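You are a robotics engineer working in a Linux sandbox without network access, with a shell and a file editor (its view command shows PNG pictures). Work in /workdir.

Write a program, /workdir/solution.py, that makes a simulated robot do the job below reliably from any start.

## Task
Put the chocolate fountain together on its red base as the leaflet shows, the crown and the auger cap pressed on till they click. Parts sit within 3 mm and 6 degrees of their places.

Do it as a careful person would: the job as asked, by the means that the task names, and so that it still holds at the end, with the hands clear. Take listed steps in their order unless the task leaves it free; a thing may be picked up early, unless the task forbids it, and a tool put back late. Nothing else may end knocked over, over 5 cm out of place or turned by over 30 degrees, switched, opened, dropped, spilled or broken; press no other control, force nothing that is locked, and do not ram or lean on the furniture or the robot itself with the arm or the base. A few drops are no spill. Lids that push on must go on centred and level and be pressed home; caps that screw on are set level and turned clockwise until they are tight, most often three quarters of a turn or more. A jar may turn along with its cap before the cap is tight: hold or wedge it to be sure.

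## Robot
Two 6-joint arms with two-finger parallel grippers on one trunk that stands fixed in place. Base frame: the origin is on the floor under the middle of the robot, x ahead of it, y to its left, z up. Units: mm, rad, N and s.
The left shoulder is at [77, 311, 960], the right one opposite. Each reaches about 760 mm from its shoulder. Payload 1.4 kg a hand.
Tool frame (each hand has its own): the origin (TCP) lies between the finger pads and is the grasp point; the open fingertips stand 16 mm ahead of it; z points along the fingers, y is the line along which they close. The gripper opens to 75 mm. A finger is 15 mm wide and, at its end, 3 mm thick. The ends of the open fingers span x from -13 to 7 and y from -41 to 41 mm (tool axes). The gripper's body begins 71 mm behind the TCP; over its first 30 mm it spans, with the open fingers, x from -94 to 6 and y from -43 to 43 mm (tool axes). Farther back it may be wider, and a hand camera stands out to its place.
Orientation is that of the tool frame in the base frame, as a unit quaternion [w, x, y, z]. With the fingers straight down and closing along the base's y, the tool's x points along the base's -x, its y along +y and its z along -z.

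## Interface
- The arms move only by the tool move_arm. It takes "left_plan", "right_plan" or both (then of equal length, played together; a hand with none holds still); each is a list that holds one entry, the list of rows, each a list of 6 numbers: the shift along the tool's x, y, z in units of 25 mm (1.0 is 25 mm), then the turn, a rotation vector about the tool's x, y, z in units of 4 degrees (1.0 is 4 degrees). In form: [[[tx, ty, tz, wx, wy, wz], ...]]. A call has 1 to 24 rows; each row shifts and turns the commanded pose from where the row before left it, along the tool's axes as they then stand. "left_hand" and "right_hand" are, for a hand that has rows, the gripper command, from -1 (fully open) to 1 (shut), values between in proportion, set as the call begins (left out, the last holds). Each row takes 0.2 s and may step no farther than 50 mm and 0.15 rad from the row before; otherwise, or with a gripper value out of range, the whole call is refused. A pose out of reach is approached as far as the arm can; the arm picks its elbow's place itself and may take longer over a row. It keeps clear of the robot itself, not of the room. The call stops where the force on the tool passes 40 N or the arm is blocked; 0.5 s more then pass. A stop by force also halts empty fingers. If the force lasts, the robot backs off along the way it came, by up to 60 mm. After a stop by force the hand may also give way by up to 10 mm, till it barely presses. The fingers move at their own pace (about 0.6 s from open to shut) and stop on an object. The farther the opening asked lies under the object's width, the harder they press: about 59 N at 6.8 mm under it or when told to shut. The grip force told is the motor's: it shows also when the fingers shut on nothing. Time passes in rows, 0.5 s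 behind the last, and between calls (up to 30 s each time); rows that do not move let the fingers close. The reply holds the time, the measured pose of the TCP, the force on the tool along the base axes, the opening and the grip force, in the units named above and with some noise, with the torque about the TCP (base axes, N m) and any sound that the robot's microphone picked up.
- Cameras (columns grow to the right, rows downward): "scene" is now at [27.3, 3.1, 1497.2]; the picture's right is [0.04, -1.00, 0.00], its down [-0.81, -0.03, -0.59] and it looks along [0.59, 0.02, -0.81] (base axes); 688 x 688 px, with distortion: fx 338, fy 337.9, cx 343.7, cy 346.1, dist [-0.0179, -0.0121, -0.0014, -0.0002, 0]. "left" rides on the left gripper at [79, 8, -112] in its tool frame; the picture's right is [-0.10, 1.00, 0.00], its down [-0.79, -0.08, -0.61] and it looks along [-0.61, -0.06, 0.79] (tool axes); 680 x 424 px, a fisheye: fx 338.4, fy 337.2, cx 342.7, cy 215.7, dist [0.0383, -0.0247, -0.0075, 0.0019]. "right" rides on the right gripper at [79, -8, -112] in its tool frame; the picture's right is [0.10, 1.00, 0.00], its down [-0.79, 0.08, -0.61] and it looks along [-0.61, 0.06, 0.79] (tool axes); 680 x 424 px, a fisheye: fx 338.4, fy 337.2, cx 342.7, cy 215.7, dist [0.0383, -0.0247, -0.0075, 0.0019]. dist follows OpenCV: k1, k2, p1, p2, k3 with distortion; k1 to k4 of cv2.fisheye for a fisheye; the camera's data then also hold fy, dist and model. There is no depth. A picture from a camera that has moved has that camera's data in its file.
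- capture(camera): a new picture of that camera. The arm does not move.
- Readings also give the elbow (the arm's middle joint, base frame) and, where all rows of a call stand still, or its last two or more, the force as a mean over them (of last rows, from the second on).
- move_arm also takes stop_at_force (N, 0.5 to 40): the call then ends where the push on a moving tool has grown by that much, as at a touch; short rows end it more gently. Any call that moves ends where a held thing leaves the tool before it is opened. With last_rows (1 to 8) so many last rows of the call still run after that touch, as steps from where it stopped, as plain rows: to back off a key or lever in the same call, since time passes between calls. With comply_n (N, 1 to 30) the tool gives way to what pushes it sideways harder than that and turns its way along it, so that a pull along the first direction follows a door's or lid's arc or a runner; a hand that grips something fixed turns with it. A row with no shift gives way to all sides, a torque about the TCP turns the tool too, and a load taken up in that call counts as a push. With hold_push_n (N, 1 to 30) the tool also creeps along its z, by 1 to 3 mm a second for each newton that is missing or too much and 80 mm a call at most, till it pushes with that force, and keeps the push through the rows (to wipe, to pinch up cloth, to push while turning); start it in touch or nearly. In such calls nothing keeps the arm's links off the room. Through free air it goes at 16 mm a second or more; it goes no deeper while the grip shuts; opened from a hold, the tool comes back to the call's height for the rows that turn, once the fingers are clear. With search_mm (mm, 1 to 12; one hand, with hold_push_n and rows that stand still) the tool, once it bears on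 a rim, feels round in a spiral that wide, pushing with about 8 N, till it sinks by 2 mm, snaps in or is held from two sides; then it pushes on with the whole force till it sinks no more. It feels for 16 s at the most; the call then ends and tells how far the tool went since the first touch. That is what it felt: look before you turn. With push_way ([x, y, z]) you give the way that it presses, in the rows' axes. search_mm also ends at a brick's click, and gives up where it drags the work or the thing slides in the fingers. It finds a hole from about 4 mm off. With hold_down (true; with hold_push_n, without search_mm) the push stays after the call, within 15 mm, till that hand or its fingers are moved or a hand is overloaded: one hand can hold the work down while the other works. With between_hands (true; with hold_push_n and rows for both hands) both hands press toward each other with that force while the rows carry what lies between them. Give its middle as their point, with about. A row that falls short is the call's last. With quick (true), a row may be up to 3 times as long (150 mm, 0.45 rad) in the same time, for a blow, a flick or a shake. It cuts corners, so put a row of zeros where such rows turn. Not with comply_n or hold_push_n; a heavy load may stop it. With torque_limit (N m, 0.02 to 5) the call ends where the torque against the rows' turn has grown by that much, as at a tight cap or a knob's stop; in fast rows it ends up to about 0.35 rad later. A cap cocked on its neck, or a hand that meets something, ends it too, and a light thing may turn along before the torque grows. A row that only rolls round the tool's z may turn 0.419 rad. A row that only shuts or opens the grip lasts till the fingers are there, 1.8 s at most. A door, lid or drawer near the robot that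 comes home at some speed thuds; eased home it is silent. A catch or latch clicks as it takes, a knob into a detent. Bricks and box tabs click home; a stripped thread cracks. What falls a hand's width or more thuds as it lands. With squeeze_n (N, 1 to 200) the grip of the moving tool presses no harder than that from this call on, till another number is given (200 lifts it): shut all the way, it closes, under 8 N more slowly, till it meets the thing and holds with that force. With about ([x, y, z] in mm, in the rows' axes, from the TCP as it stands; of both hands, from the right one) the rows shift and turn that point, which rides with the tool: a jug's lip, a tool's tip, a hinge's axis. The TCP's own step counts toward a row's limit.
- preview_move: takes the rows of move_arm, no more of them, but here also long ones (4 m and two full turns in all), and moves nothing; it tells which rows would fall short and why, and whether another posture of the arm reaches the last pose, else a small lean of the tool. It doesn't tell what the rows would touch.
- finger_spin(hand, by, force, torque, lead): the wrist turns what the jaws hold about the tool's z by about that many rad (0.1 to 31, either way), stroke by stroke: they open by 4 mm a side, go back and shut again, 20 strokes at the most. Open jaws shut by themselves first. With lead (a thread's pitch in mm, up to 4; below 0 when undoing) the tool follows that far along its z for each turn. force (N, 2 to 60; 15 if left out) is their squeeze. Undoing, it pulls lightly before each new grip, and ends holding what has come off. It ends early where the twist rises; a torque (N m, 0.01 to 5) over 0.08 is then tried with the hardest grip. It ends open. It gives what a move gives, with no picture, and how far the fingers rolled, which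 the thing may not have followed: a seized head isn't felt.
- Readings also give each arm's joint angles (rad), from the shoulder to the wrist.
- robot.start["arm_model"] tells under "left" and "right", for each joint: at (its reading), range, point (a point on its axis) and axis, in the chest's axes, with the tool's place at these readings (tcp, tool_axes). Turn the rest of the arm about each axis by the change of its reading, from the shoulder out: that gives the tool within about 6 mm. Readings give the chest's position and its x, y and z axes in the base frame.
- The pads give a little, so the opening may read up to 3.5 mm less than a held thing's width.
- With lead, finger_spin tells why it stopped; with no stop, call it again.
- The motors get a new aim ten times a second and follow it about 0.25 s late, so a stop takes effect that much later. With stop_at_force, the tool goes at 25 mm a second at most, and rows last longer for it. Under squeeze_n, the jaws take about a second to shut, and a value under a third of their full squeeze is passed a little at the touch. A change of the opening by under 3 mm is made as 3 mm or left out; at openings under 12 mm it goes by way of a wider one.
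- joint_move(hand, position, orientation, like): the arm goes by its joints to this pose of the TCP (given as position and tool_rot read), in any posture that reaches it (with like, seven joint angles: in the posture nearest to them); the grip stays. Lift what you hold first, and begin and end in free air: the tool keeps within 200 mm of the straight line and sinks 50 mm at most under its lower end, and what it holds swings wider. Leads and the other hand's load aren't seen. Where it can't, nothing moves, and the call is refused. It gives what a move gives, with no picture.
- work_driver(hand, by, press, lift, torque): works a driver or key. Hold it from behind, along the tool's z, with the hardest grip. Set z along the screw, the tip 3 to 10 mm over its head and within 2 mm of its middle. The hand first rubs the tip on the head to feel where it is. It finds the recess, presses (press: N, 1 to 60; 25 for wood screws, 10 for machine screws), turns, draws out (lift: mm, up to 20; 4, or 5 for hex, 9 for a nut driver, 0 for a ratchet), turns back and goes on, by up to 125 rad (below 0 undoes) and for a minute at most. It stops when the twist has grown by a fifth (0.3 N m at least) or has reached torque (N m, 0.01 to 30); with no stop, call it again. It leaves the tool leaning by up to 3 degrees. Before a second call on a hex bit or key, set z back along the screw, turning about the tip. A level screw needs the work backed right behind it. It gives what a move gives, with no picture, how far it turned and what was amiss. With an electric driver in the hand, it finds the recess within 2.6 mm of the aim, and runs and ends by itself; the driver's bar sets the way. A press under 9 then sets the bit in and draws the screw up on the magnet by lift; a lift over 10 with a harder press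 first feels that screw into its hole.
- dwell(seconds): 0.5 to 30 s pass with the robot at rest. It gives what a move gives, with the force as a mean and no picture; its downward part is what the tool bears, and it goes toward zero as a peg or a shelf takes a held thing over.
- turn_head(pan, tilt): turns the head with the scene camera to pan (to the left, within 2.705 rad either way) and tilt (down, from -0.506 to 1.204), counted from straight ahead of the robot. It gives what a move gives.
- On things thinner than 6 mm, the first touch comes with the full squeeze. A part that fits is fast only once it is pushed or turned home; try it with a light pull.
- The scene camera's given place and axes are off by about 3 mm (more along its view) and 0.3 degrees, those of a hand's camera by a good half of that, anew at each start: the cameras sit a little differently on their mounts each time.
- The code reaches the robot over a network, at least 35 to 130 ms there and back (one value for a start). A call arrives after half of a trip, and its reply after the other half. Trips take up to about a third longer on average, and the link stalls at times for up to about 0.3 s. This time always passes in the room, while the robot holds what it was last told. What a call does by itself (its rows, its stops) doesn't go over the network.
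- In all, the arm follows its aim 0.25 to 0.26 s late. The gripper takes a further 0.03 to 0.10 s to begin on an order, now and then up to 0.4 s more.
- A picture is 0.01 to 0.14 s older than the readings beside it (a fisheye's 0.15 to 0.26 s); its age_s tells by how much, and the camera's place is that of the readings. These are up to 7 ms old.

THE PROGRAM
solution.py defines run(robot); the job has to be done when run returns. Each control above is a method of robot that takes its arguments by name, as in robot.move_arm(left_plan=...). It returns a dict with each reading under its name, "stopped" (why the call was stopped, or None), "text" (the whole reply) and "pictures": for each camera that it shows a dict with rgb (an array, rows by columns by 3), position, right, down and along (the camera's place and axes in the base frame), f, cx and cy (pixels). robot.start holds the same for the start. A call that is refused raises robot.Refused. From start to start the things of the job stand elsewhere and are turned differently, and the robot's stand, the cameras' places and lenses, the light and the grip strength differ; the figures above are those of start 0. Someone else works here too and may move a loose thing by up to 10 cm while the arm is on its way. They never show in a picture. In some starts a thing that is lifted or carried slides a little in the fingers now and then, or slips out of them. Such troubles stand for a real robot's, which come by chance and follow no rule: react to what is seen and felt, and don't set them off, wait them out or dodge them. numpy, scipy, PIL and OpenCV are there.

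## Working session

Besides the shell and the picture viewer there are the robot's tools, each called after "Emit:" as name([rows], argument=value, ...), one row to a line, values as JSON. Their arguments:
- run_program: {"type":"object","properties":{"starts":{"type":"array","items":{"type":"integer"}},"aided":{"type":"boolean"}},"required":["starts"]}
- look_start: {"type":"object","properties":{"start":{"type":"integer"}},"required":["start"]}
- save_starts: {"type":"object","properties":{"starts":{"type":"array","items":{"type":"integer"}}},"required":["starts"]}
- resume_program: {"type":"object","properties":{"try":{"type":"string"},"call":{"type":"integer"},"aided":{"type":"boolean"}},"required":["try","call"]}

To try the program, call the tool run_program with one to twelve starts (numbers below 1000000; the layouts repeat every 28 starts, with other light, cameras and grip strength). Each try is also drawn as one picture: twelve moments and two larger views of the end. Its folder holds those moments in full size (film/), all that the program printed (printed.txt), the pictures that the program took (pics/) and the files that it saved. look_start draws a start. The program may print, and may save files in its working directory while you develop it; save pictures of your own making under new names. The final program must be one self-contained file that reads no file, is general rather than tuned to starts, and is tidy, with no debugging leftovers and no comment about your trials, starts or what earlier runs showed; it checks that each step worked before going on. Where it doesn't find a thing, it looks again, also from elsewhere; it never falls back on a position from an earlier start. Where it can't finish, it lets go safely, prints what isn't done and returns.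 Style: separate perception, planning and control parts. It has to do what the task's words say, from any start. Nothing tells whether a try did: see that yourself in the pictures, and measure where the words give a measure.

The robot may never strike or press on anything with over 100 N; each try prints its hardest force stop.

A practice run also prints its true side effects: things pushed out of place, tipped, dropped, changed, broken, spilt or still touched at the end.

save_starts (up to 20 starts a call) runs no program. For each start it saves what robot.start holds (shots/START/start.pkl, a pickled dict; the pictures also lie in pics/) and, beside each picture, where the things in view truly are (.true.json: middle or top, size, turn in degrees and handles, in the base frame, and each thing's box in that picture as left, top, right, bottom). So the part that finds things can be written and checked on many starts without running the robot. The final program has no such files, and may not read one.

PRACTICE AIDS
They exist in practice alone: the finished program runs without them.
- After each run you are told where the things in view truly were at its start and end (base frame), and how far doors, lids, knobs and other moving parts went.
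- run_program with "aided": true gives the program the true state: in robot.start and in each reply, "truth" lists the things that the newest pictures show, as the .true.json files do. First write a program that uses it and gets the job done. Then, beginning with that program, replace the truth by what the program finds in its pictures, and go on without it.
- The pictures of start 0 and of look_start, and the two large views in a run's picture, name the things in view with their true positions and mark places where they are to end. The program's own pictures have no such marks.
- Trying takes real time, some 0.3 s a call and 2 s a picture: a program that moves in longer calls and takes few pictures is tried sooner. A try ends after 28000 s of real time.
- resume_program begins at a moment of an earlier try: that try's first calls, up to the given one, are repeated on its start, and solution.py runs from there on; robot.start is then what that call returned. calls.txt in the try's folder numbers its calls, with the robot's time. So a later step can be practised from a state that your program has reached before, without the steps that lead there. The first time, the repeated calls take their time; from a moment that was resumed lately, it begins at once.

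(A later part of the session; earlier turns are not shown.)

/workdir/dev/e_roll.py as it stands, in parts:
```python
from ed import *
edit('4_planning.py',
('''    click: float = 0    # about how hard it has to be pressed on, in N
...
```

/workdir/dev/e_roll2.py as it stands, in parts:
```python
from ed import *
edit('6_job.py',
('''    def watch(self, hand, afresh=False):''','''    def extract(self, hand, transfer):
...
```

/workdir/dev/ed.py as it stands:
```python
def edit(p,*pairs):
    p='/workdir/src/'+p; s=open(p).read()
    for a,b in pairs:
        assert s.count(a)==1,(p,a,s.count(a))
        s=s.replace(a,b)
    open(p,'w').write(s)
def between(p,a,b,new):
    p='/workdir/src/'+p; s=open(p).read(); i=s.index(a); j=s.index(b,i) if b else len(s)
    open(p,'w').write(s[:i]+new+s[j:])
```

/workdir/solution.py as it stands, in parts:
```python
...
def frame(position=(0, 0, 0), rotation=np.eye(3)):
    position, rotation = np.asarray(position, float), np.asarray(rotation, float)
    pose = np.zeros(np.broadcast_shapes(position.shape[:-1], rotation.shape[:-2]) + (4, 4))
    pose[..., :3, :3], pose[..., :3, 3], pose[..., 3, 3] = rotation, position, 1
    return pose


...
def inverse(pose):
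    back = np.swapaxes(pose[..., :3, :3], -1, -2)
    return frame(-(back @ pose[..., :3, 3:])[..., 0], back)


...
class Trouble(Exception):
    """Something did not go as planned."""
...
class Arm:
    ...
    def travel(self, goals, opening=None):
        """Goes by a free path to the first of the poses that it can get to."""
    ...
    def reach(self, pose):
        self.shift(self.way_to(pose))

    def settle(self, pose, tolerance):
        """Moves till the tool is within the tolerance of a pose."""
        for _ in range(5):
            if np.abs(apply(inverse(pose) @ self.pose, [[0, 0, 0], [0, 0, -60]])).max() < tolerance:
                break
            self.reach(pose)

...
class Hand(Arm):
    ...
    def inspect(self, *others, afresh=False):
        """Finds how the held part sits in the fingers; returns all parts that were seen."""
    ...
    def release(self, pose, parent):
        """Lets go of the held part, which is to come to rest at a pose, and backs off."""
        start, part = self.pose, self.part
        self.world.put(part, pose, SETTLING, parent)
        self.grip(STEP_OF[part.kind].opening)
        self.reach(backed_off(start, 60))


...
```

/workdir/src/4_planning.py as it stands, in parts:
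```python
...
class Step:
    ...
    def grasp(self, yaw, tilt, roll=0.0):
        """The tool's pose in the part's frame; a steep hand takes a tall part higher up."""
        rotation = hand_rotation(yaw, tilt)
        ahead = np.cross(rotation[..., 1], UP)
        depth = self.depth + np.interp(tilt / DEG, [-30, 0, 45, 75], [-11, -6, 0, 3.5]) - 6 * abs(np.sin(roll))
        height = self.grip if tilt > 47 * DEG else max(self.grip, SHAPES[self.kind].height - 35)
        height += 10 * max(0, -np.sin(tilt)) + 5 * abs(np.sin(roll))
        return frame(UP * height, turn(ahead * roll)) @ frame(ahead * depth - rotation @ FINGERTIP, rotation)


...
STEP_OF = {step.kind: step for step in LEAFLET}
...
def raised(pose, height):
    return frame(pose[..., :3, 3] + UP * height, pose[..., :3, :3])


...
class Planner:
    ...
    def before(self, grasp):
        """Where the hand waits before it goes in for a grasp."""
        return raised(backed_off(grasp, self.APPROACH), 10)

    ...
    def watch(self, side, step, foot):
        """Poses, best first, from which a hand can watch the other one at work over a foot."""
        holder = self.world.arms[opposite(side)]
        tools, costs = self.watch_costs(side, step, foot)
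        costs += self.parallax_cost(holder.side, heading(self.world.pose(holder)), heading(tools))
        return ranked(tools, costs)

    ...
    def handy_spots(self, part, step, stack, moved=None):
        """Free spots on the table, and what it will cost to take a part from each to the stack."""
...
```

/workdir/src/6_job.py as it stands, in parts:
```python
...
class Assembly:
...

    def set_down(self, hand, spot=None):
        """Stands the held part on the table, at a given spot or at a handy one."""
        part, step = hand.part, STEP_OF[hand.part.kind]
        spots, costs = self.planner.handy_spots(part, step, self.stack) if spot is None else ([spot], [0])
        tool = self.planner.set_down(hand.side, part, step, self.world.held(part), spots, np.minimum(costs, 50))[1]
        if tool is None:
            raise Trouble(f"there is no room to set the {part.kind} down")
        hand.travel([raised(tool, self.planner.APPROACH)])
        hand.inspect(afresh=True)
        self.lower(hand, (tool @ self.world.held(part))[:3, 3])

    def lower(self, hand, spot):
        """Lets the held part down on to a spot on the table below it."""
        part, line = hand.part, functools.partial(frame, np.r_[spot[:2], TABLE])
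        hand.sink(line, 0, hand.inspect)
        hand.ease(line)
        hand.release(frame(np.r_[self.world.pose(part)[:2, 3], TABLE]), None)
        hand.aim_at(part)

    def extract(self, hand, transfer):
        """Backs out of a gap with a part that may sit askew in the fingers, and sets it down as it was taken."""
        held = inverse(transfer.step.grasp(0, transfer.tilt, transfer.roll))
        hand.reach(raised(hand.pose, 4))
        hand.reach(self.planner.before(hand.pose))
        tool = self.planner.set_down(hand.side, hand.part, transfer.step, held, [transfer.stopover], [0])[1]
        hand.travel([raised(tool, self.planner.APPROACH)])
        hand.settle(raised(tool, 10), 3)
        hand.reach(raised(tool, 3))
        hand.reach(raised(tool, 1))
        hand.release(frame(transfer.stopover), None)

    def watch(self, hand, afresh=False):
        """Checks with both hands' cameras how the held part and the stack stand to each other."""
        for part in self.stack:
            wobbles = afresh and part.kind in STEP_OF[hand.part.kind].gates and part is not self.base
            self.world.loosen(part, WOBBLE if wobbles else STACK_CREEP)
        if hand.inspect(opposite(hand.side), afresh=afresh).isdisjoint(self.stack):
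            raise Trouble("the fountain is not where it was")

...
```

Emit:
run_program(starts=[41,45,48,50,47,52], aided=true)

```text
start 41: the program ran to its end; ended at 1006 s after 742 calls; force stops 0; side effects: none; picture: runs/041_start41/film.png
truly, at the start (base frame, mm): fountain base middle [446.0, 32.0, 772.0], turned -87.0 degrees; fountain basin middle [479.0, 234.0, 745.0], turned -88.0 degrees; fountain auger middle [492.0, -240.0, 819.0], turned -95.0 degrees; fountain tower middle [519.0, -100.0, 797.0], turned 104.0 degrees; large tier middle [312.0, 228.0, 743.0], turned -90.0 degrees; tier spacer middle [311.0, 2.0, 738.0], turned -110.0 degrees; medium tier middle [415.0, -135.0, 743.0], turned -100.0 degrees; tier spacer middle [235.0, 48.0, 738.0], turned 80.0 degrees; small tier middle [265.0, -237.0, 743.0], turned 6.0 degrees; fountain crown middle [292.0, -109.0, 742.0], turned 74.0 degrees; auger cap middle [298.0, 74.0, 742.0], turned -54.0 degrees; peg stand middle [492.0, -240.0, 741.0], turned -95.0 degrees; pump spring middle [300.0, 383.0, 768.0], turned -90.0 degrees; pump plunger middle [410.0, 363.0, 774.0], turned -90.0 degrees; pump barrel middle [500.0, 362.0, 794.0], turned -90.0 degrees; small parts board middle [300.0, 413.0, 742.0], turned -90.0 degrees
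truly, at the end (base frame, mm): fountain base middle [446.0, 32.0, 772.0], turned -87.0 degrees; fountain basin middle [445.0, 32.0, 803.0], turned -165.0 degrees; fountain auger middle [445.0, 31.0, 881.0], turned -53.0 degrees; fountain tower middle [445.0, 33.0, 869.0], turned 121.0 degrees; large tier middle [445.0, 32.0, 849.0], turned -132.0 degrees; medium tier middle [446.0, 32.0, 880.0], turned -100.0 degrees; small tier middle [445.0, 33.0, 912.0], turned 90.0 degrees; fountain crown middle [445.0, 33.0, 938.0], turned 92.0 degrees; auger cap middle [445.0, 31.0, 961.0], turned -96.0 degrees; pump spring middle [300.0, 383.0, 768.0], turned -90.0 degrees; valve ball middle [300.0, 443.0, 749.0], turned -90.0 degrees; green tea towel middle [377.0, -458.0, 747.0], its own corners [[356.0, -369.0, 731.0], [315.0, -425.0, 731.0], [450.0, -537.0, 731.0], [475.0, -411.0, 732.0]], 27% lying open; small parts board middle [300.0, 413.0, 742.0], turned -90.0 degrees; pump plunger middle [410.0, 363.0, 774.0], turned -90.0 degrees; sauce crock middle [410.0, 573.0, 782.0], turned -90.0 degrees; spout head middle [438.0, 447.0, 747.0], turned -90.0 degrees
parked 112 -28
All parts are mounted.
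wall 1535 cpu 88

start 45: the program ran to its end; ended at 45 s after 27 calls; force stops 0; side effects: none; picture: runs/041_start45/film.png
truly, at the start (base frame, mm): fountain base middle [427.0, 44.0, 772.0], turned 99.0 degrees; fountain basin middle [386.0, 244.0, 745.0], turned -88.0 degrees; fountain auger middle [466.0, -145.0, 819.0], turned -93.0 degrees; fountain tower middle [383.0, -94.0, 797.0], turned -61.0 degrees; large tier middle [220.0, 282.0, 743.0], turned 179.0 degrees; tier spacer middle [261.0, 4.0, 738.0], turned -50.0 degrees; medium tier middle [360.0, -240.0, 743.0], turned -5.0 degrees; tier spacer middle [274.0, 111.0, 738.0], turned -28.0 degrees; small tier middle [204.0, -210.0, 743.0], turned 121.0 degrees; fountain crown middle [295.0, -101.0, 742.0], turned -107.0 degrees; auger cap middle [209.0, 102.0, 742.0], turned 61.0 degrees; peg stand middle [466.0, -145.0, 741.0], turned -93.0 degrees; pump plunger middle [360.0, 363.0, 774.0], turned -90.0 degrees; pump barrel middle [450.0, 363.0, 794.0], turned -90.0 degrees; pump spring middle [250.0, 383.0, 768.0], turned -90.0 degrees; leaflet middle [639.0, 33.0, 863.0], turned -90.0 degrees
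truly, at the end (base frame, mm): fountain base middle [427.0, 44.0, 772.0], turned 99.0 degrees; fountain basin middle [386.0, 244.0, 745.0], turned -88.0 degrees; fountain auger middle [466.0, -145.0, 819.0], turned -93.0 degrees; fountain tower middle [383.0, -94.0, 797.0], turned -61.0 degrees; large tier middle [220.0, 282.0, 743.0], turned 179.0 degrees; tier spacer middle [261.0, 4.0, 738.0], turned -50.0 degrees; medium tier middle [360.0, -240.0, 743.0], turned -5.0 degrees; tier spacer middle [274.0, 111.0, 738.0], turned -28.0 degrees; small tier middle [204.0, -210.0, 743.0], turned 121.0 degrees; fountain crown middle [295.0, -101.0, 742.0], turned -107.0 degrees; auger cap middle [209.0, 102.0, 742.0], turned 61.0 degrees; pump spring middle [250.0, 383.0, 768.0], turned -90.0 degrees; green tea towel middle [327.0, -458.0, 747.0], its own corners [[306.0, -369.0, 731.0], [265.0, -425.0, 731.0], [400.0, -537.0, 731.0], [425.0, -411.0, 732.0]], 27% lying open; pump plunger middle [360.0, 363.0, 774.0], turned -90.0 degrees; valve ball middle [250.0, 443.0, 749.0], turned -90.0 degrees; pump barrel middle [450.0, 363.0, 794.0], turned -90.0 degrees
not parked
All parts are mounted.
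wall 66 cpu 17

start 48: the program ran to its end; ended at 1067 s after 800 calls; force stops 0; side effects: none; picture: runs/041_start48/film.png
truly, at the start (base frame, mm): fountain base middle [413.0, 44.0, 772.0], turned -94.0 degrees; fountain basin middle [431.0, 227.0, 745.0], turned -93.0 degrees; fountain auger middle [450.0, -227.0, 819.0], turned -110.0 degrees; fountain tower middle [358.0, -241.0, 797.0], turned 36.0 degrees; large tier middle [244.0, 234.0, 743.0], turned -122.0 degrees; tier spacer middle [273.0, -72.0, 738.0], turned -68.0 degrees; medium tier middle [388.0, -106.0, 743.0], turned -83.0 degrees; tier spacer middle [220.0, 5.0, 738.0], turned -114.0 degrees; small tier middle [266.0, -230.0, 743.0], turned -84.0 degrees; fountain crown middle [188.0, -112.0, 742.0], turned 3.0 degrees; auger cap middle [481.0, -92.0, 742.0], turned 58.0 degrees; peg stand middle [450.0, -227.0, 741.0], turned -110.0 degrees; pump spring middle [250.0, 383.0, 768.0], turned -90.0 degrees; pump plunger middle [360.0, 363.0, 774.0], turned -90.0 degrees; pump barrel middle [450.0, 362.0, 794.0], turned -90.0 degrees; green tea towel middle [327.0, -458.0, 747.0], its own corners [[306.0, -369.0, 731.0], [265.0, -425.0, 731.0], [400.0, -537.0, 731.0], [425.0, -411.0, 732.0]], 27% lying open
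truly, at the end (base frame, mm): fountain base middle [414.0, 44.0, 772.0], turned -94.0 degrees; fountain basin middle [414.0, 44.0, 803.0], turned -87.0 degrees; fountain auger middle [413.0, 44.0, 881.0], turned -103.0 degrees; fountain tower middle [414.0, 44.0, 869.0], turned 49.0 degrees; large tier middle [414.0, 45.0, 849.0], turned -164.0 degrees; medium tier middle [414.0, 45.0, 880.0], turned -101.0 degrees; small tier middle [414.0, 45.0, 911.0], turned -135.0 degrees; fountain crown middle [414.0, 44.0, 938.0], turned -2.0 degrees; auger cap middle [413.0, 44.0, 961.0], turned 113.0 degrees; pump spring middle [250.0, 383.0, 768.0], turned -90.0 degrees; green tea towel middle [327.0, -458.0, 747.0], its own corners [[306.0, -369.0, 731.0], [265.0, -425.0, 731.0], [400.0, -537.0, 731.0], [425.0, -411.0, 732.0]], 27% lying open; valve ball middle [250.0, 443.0, 749.0], turned -90.0 degrees; pump plunger middle [360.0, 363.0, 774.0], turned -90.0 degrees; sauce crock middle [360.0, 573.0, 782.0], turned -90.0 degrees; pump barrel middle [450.0, 362.0, 794.0], turned -90.0 degrees; spout head middle [388.0, 447.0, 747.0], turned -90.0 degrees
parked 103 29
Trouble: the small tier is not where it was
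All parts are mounted.
wall 1550 cpu 102

start 50: the program ran to its end; ended at 1059 s after 805 calls; force stops 0; side effects: none; picture: runs/041_start50/film.png
truly, at the start (base frame, mm): fountain base middle [417.0, 43.0, 772.0], turned -84.0 degrees; fountain basin middle [462.0, 239.0, 745.0], turned -92.0 degrees; fountain auger middle [544.0, -215.0, 819.0], turned -85.0 degrees; fountain tower middle [532.0, -122.0, 797.0], turned 52.0 degrees; large tier middle [276.0, 240.0, 743.0], turned 98.0 degrees; tier spacer middle [277.0, 85.0, 738.0], turned -176.0 degrees; medium tier middle [423.0, -122.0, 743.0], turned 114.0 degrees; tier spacer middle [238.0, -52.0, 738.0], turned -138.0 degrees; small tier middle [400.0, -280.0, 743.0], turned 12.0 degrees; fountain crown middle [281.0, -171.0, 742.0], turned -40.0 degrees; auger cap middle [558.0, 73.0, 742.0], turned 74.0 degrees; peg stand middle [544.0, -215.0, 741.0], turned -85.0 degrees; green tea towel middle [377.0, -458.0, 747.0], its own corners [[356.0, -369.0, 731.0], [315.0, -425.0, 731.0], [450.0, -537.0, 731.0], [475.0, -411.0, 732.0]], 27% lying open; pump spring middle [300.0, 383.0, 768.0], turned -90.0 degrees; pump plunger middle [410.0, 363.0, 774.0], turned -90.0 degrees; orange napkin middle [600.0, -431.0, 748.0], its own corners [[635.0, -424.0, 731.0], [678.0, -464.0, 738.0], [665.0, -472.0, 734.0], [519.0, -329.0, 731.0]], 23% lying open
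truly, at the end (base frame, mm): fountain base middle [418.0, 43.0, 772.0], turned -84.0 degrees; fountain basin middle [418.0, 42.0, 803.0], turned -162.0 degrees; fountain auger middle [417.0, 42.0, 881.0], turned -26.0 degrees; fountain tower middle [419.0, 43.0, 869.0], turned 84.0 degrees; large tier middle [418.0, 42.0, 849.0], turned 87.0 degrees; medium tier middle [418.0, 42.0, 880.0], turned 115.0 degrees; small tier middle [418.0, 42.0, 912.0], turned 37.0 degrees; fountain crown middle [419.0, 43.0, 938.0], turned -9.0 degrees; auger cap middle [417.0, 42.0, 961.0], turned 64.0 degrees; pump spring middle [300.0, 383.0, 768.0], turned -90.0 degrees; valve ball middle [300.0, 443.0, 749.0], turned -90.0 degrees; green tea towel middle [377.0, -458.0, 747.0], its own corners [[356.0, -369.0, 731.0], [315.0, -425.0, 731.0], [450.0, -537.0, 731.0], [475.0, -411.0, 732.0]], 27% lying open; small parts board middle [300.0, 413.0, 742.0], turned -90.0 degrees; pump plunger middle [410.0, 363.0, 774.0], turned -90.0 degrees; sauce crock middle [410.0, 573.0, 782.0], turned -90.0 degrees; spout head middle [438.0, 447.0, 747.0], turned -90.0 degrees
parked 97 -22
All parts are mounted.
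wall 1577 cpu 86

start 47: the program ran to its end; ended at 1035 s after 809 calls; force stops 0; side effects: none; picture: runs/041_start47/film.png
truly, at the start (base frame, mm): fountain base middle [494.0, 42.0, 772.0], turned -94.0 degrees; fountain basin middle [521.0, 224.0, 745.0], turned -89.0 degrees; fountain auger middle [573.0, -236.0, 819.0], turned -93.0 degrees; fountain tower middle [326.0, -203.0, 797.0], turned 94.0 degrees; large tier middle [342.0, 213.0, 743.0], turned 174.0 degrees; tier spacer middle [304.0, 14.0, 738.0], turned -132.0 degrees; medium tier middle [500.0, -110.0, 743.0], turned -91.0 degrees; tier spacer middle [312.0, 105.0, 738.0], turned -175.0 degrees; small tier middle [426.0, -232.0, 743.0], turned -7.0 degrees; fountain crown middle [394.0, -78.0, 742.0], turned -177.0 degrees; auger cap middle [598.0, -51.0, 742.0], turned 175.0 degrees; pump spring middle [350.0, 383.0, 768.0], turned -90.0 degrees; pump plunger middle [460.0, 363.0, 774.0], turned -90.0 degrees; small parts board middle [350.0, 413.0, 742.0], turned -90.0 degrees; pump barrel middle [550.0, 362.0, 794.0], turned -90.0 degrees; valve ball middle [350.0, 443.0, 749.0], turned -90.0 degrees
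truly, at the end (base frame, mm): fountain base middle [494.0, 42.0, 772.0], turned -94.0 degrees; fountain basin middle [495.0, 43.0, 803.0], turned -126.0 degrees; fountain auger middle [494.0, 43.0, 881.0], turned -46.0 degrees; fountain tower middle [495.0, 43.0, 869.0], turned 114.0 degrees; large tier middle [494.0, 42.0, 849.0], turned -179.0 degrees; medium tier middle [494.0, 42.0, 880.0], turned -62.0 degrees; small tier middle [495.0, 43.0, 912.0], turned -1.0 degrees; fountain crown middle [495.0, 43.0, 938.0], turned 148.0 degrees; auger cap middle [494.0, 43.0, 961.0], turned 95.0 degrees; pump spring middle [350.0, 383.0, 768.0], turned -90.0 degrees; valve ball middle [350.0, 443.0, 749.0], turned -90.0 degrees; small parts board middle [350.0, 413.0, 742.0], turned -90.0 degrees; green tea towel middle [427.0, -458.0, 747.0], its own corners [[406.0, -369.0, 731.0], [365.0, -425.0, 731.0], [500.0, -537.0, 731.0], [525.0, -411.0, 732.0]], 27% lying open; pump plunger middle [460.0, 363.0, 774.0], turned -90.0 degrees; sauce crock middle [460.0, 573.0, 782.0], turned -90.0 degrees; spout head middle [488.0, 447.0, 747.0], turned -90.0 degrees
parked 104 -32
All parts are mounted.
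wall 1592 cpu 92

start 52: the program ran to its end; ended at 1046 s after 794 calls; force stops 0; side effects: none; picture: runs/041_start52/film.png
truly, at the start (base frame, mm): fountain base middle [440.0, -17.0, 772.0], turned -90.0 degrees; fountain basin middle [452.0, 180.0, 745.0], turned -89.0 degrees; fountain auger middle [554.0, -216.0, 819.0], turned -96.0 degrees; fountain tower middle [445.0, -314.0, 797.0], turned -15.0 degrees; large tier middle [276.0, 156.0, 743.0], turned -111.0 degrees; tier spacer middle [327.0, 39.0, 738.0], turned -164.0 degrees; medium tier middle [444.0, -162.0, 743.0], turned -175.0 degrees; tier spacer middle [282.0, -59.0, 738.0], turned -101.0 degrees; small tier middle [357.0, -276.0, 743.0], turned -178.0 degrees; fountain crown middle [293.0, -142.0, 742.0], turned -96.0 degrees; auger cap middle [489.0, -247.0, 742.0], turned 153.0 degrees; green tea towel middle [377.0, -508.0, 747.0], its own corners [[356.0, -419.0, 731.0], [315.0, -475.0, 731.0], [450.0, -587.0, 731.0], [475.0, -461.0, 732.0]], 27% lying open; peg stand middle [554.0, -216.0, 741.0], turned -96.0 degrees; pump spring middle [300.0, 333.0, 768.0], turned -90.0 degrees; pump plunger middle [410.0, 313.0, 774.0], turned -90.0 degrees; small parts board middle [300.0, 363.0, 742.0], turned -90.0 degrees
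truly, at the end (base frame, mm): fountain base middle [440.0, -17.0, 772.0], turned -90.0 degrees; fountain basin middle [440.0, -18.0, 803.0], turned -78.0 degrees; fountain auger middle [440.0, -17.0, 881.0], turned -39.0 degrees; fountain tower middle [440.0, -18.0, 869.0], turned 62.0 degrees; large tier middle [440.0, -18.0, 849.0], turned -141.0 degrees; medium tier middle [440.0, -18.0, 880.0], turned 150.0 degrees; small tier middle [440.0, -17.0, 912.0], turned 172.0 degrees; fountain crown middle [440.0, -18.0, 938.0], turned -89.0 degrees; auger cap middle [440.0, -17.0, 961.0], turned -88.0 degrees; sauce crock middle [410.0, 523.0, 782.0], turned -90.0 degrees; valve ball middle [300.0, 393.0, 749.0], turned -90.0 degrees; pump spring middle [300.0, 333.0, 768.0], turned -90.0 degrees; green tea towel middle [377.0, -508.0, 747.0], its own corners [[356.0, -419.0, 731.0], [315.0, -475.0, 731.0], [450.0, -587.0, 731.0], [475.0, -461.0, 732.0]], 27% lying open; small parts board middle [300.0, 363.0, 742.0], turned -90.0 degrees; pump plunger middle [410.0, 313.0, 774.0], turned -90.0 degrees; spout head middle [438.0, 398.0, 747.0], turned -90.0 degrees
parked 106 -16
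All parts are mounted.
wall 1544 cpu 99
```

```bash
cd /workdir; for d in runs/041*; do echo == $d; grep -E "PICK cap|FOUND cap|grip .* gap 2[0-9]" $d/trace.txt | cut -c1-110 | tail -n +3; done
```

```text
== runs/041_start41
[69] FOUND cap 548,-21,730
[679] PICK cap 549,-21,730 right tilt 48 yaw 84 cost 9.9 
[700]  grip right 0 gap 20.9 at 546.5,-21.9,751.8 lead -12.6,2.0,-5.4
== runs/041_start45
== runs/041_start47
[67] FOUND cap 584,-12,730
[694] PICK cap 584,-13,730 right tilt 48 yaw 54 cost 8.5 RELAY to 472,-112,730
[715]  grip right 0 gap 20.9 at 587.9,-19.7,756.8 lead 1.3,-3.2,-2.2
[731] FOUND cap 471,-107,730
[731] PICK cap 471,-107,730 left tilt 48 yaw -12 cost 0.8 
[753]  grip left 0 gap 20.5 at 467.8,-107.3,751.1 lead 0.6,0.2,2.2
== runs/041_start48
[69] FOUND cap 510,91,730
[697] PICK cap 509,91,730 left tilt 48 yaw -36 cost 17.8 RELAY to 400,-160,730
[718]  grip left 0 gap 21.0 at 511.5,99.6,760.2 lead 0.6,1.9,1.8
[736] FOUND cap 400,-160,730
[736] PICK cap 400,-160,730 right tilt 48 yaw -18 cost 0.9 
[757]  grip right 0 gap 20.8 at 396.6,-161.8,752.4 lead 0.1,1.2,0.7
== runs/041_start50
[67] FOUND cap 509,7,730
[655] PICK cap 509,7,730 right tilt 48 yaw 78 cost 9.6 RELAY to 496,-112,730
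[676]  grip right 0 gap 21.0 at 517.9,3.1,757.4 lead -1.4,0.3,-6.7
[692] FOUND cap 495,-109,730
[692] PICK cap 495,-109,730 right tilt 43 yaw 24 cost 0.7 
[713]  grip right 0 gap 20.6 at 493.5,-110.2,752.6 lead 3.4,-1.2,1.6
[767]  grip right 0 gap 20.6 at 422.9,40.9,971.5 lead 2.7,-2.4,-0.9
== runs/041_start52
[68] FOUND cap 548,-47,730
[655] PICK cap 547,-48,730 right tilt 48 yaw 60 cost 10.1 RELAY to 328,-136,730
[676]  grip right 0 gap 21.4 at 551.4,-55.0,755.9 lead -1.4,-1.8,-0.4
[692] FOUND cap 328,-136,730
[692] PICK cap 328,-136,730 left tilt 48 yaw -54 cost 0.5 
[714]  grip left 0 gap 20.7 at 324.3,-132.9,751.8 lead 0.9,-1.1,3.2
[774]  grip left 0 gap 20.7 at 445.0,-19.0,969.2 lead -2.7,3.4,1.8
```

```bash
cd /workdir/dev; export OMP_NUM_THREADS=1 OPENBLAS_NUM_THREADS=1; python3 - <<'E'
from ed import *
between('6_job.py','    def set_down(self, hand, spot=None):','    def lower(self, hand, spot):','''    def carry_over(self, hand, held, spot):
        """Carries the held part over a spot, or over a handy one; returns the tool's pose that stands it there."""
        part, step = hand.part, STEP_OF[hand.part.kind]
        spots, costs = self.planner.handy_spots(part, step, self.stack) if spot is None else ([spot], [0])
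        tool = self.planner.set_down(hand.side, part, step, held, spots, np.minimum(costs, 50))[1]
        if tool is None:
            raise Trouble(f"there is no room to set the {part.kind} down")
        hand.travel([raised(tool, self.planner.APPROACH)])
        return tool

    def set_down(self, hand, spot=None):
        """Stands the held part on the table, at a given spot or at a handy one."""
        tool = self.carry_over(hand, self.world.held(hand.part), spot)
        hand.inspect(afresh=True)
        self.lower(hand, (tool @ self.world.held(hand.part))[:3, 3])

''')
between('6_job.py','    def extract(self, hand, transfer):','    def watch(self, hand, afresh=False):','''    def extract(self, hand, transfer):
        """Backs out of a gap with a part that may sit askew in the fingers, and sets it down as it was taken."""
        hand.reach(raised(hand.pose, 4))
        hand.reach(self.planner.before(hand.pose))
        held = inverse(transfer.step.grasp(0, transfer.tilt, transfer.roll))
        tool = self.carry_over(hand, held, transfer.stopover)
        hand.settle(raised(tool, 10), 3)
        for height in (3, 1):
            hand.reach(raised(tool, height))
        hand.release(frame(transfer.stopover), None)

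''')
edit('4_planning.py',('''        """The tool's pose in the part's frame; a steep hand takes a tall part higher up."""
''','''        """The tool's pose in the part's frame; a steep hand takes a tall part higher up.

        With a roll, the hand leans to one side and its lower fingertip skims the table."""
'''))
E
cd ..; ./build.sh; awk 'length>120{print FILENAME": "FNR}' solution.py; python3 -m pyflakes solution.py 2>&1 | head; grep -nE "#" solution.py | grep -v "====\|-----" | cut -c1-150; sed -n '/^class Step/,/^LEAFLET/p' solution.py; sed -n '/def with_stopovers/,/def rescues/p' solution.py
```

```text
2153 solution.py
python3.13: No module named pyflakes
97:PEG = 80.0      # how high over the table the auger bears on the base's drive peg
226:# Rings (r, z) on each part's surface, and their colour.
244:    STIFFNESS = np.array([80, 80, 80, 12, 12, 12])    # of the joints, in N m per rad
335:# The plate that both arms stand on, as the corners of a box.
502:        self.push = 0.0     # with which the tool bears down on something, in N
560:# How unsure a part's pose is when it has just been found or let go, and how much it may
561:# shift from one look to the next.
574:    slipped_at: np.ndarray = None   # where it last fell out of the fingers
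922:        # An overexposed channel may be as bright as the table would be there.
1098:        self.taken = taken      # the pixels of the scene camera that they cover
1130:    width: float    # of the part where the fingers close on it
1131:    grip: float     # height of the fingertips over the part's foot
1132:    depth: float    # how far they reach past its axis
1133:    tilts: tuple    # of the hand, in degrees, best first
1134:    hover: float    # height of its foot over the table: clear of all that is built,
1135:    gates: dict     # where it meets each part that it fits closely,
1136:    seat: float     # and at rest
1137:    click: float = 0    # about how hard it has to be pressed on, in N
1138:    rolls: tuple = ()   # to the sides, in degrees, with which a hand can still draw it out of a narrow gap
1282:    TIGHT = 4       # the cost from which a grip is worth avoiding
1283:    EDGE = 120      # how near the table's edge a load is better not lifted high
1287:        self.tried = []     # the transfers that have been begun
1571:        self.lead = np.zeros(6)     # how far the joints' commands have got ahead since the arm last travelled
1572:        self.opening = OPEN         # what the fingers were last opened to
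1610:                self.lead = np.zeros(6)     # the robot has dropped its command
1687:        self.stall = 0.0    # how far the hand was told to go down since it last did
1845:    ATTEMPTS = 9    # moves that may pass without a part being mounted
2001:        costs += np.minimum(ndimage.maximum_filter1d(costs, 3), costs + 3)     # leave room to turn either way
2023:        if step.click:      # it stays on, whatever follows
2075:        if part.kind == "tower":    # it has righted the auger
2128:        except Exception as trouble:    # what is not foreseen must not leave a part in mid-air either
class Step:
    """How a part is gripped and where it belongs."""
    kind: str
    width: float    # of the part where the fingers close on it
    grip: float     # height of the fingertips over the part's foot
    depth: float    # how far they reach past its axis
    tilts: tuple    # of the hand, in degrees, best first
    hover: float    # height of its foot over the table: clear of all that is built,
    gates: dict     # where it meets each part that it fits closely,
    seat: float     # and at rest
    click: float = 0    # about how hard it has to be pressed on, in N
    rolls: tuple = ()   # to the sides, in degrees, with which a hand can still draw it out of a narrow gap

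    @property
    def opening(self):
        return np.clip(self.width + 14, 38, OPEN)

    def dislike(self, tilt):
        """What it costs to grip with another tilt than the best."""
        return 0.5 * np.sqrt(abs(tilt / DEG - self.tilts[0]) / 5)

    def grasp(self, yaw, tilt, roll=0.0):
        """The tool's pose in the part's frame; a steep hand takes a tall part higher up.

        With a roll, the hand leans to one side and its lower fingertip skims the table."""
        rotation = hand_rotation(yaw, tilt)
        ahead = np.cross(rotation[..., 1], UP)
        depth = self.depth + np.interp(tilt / DEG, [-30, 0, 45, 75], [-11, -6, 0, 3.5]) - 6 * abs(np.sin(roll))
        height = self.grip if tilt > 47 * DEG else max(self.grip, SHAPES[self.kind].height - 35)
        height += 10 * max(0, -np.sin(tilt)) + 5 * abs(np.sin(roll))
        return frame(UP * height, turn(ahead * roll)) @ frame(ahead * depth - rotation @ FINGERTIP, rotation)


LEAFLET = [
    def with_stopovers(self, options, stack, moved=None):
        """Those of some ways to take one part that also bring it to a handy spot."""
        if not options:
            return []
        part, step = options[0].part, options[0].step
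        spots, costs = self.handy_spots(part, step, stack, moved)
        for option in options:
            held = inverse(step.grasp(0, option.tilt, option.roll))
            cost, tool = self.set_down(option.side, part, step, held, spots, costs)
            option.cost += cost + 2 + step.dislike(option.tilt)
            option.stopover = None if tool is None else (tool @ held)[:3, 3]
        return [option for option in options if option.cost < np.inf]

    def relays(self, part, step, stack, moved=None):
        """Ways to move a part to a spot from which one grip brings it to the stack."""
        return self.with_stopovers(list(self.grips(part, step, step.tilts[:1] + self.STEEP)), stack, moved)

    def extractions(self, part, step, stack):
        """Ways to draw a part out of a narrow gap with a hand that is rolled to one side."""
        options = []
        for side, tilt, roll in itertools.product(SIDES, np.multiply(step.tilts + self.STEEP, DEG),
                                                  np.multiply(step.rolls, DEG)):
            grasps = self.world.pose(part) @ step.grasp(self.YAWS, tilt, roll)
            tools = np.stack([self.before(grasps), grasps], 1)
            costs = self.TIGHT + self.obstacles(side, ignore=[part]).cost(tools, step.opening, least=-3)
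            if np.isfinite(costs).any():
                options.append(Transfer(costs.min(), part, step, side, tilt, self.YAWS[costs.argmin()], roll=roll))
        return self.with_stopovers(options, stack)

    def rescues(self, part, step, stack, moved):
```

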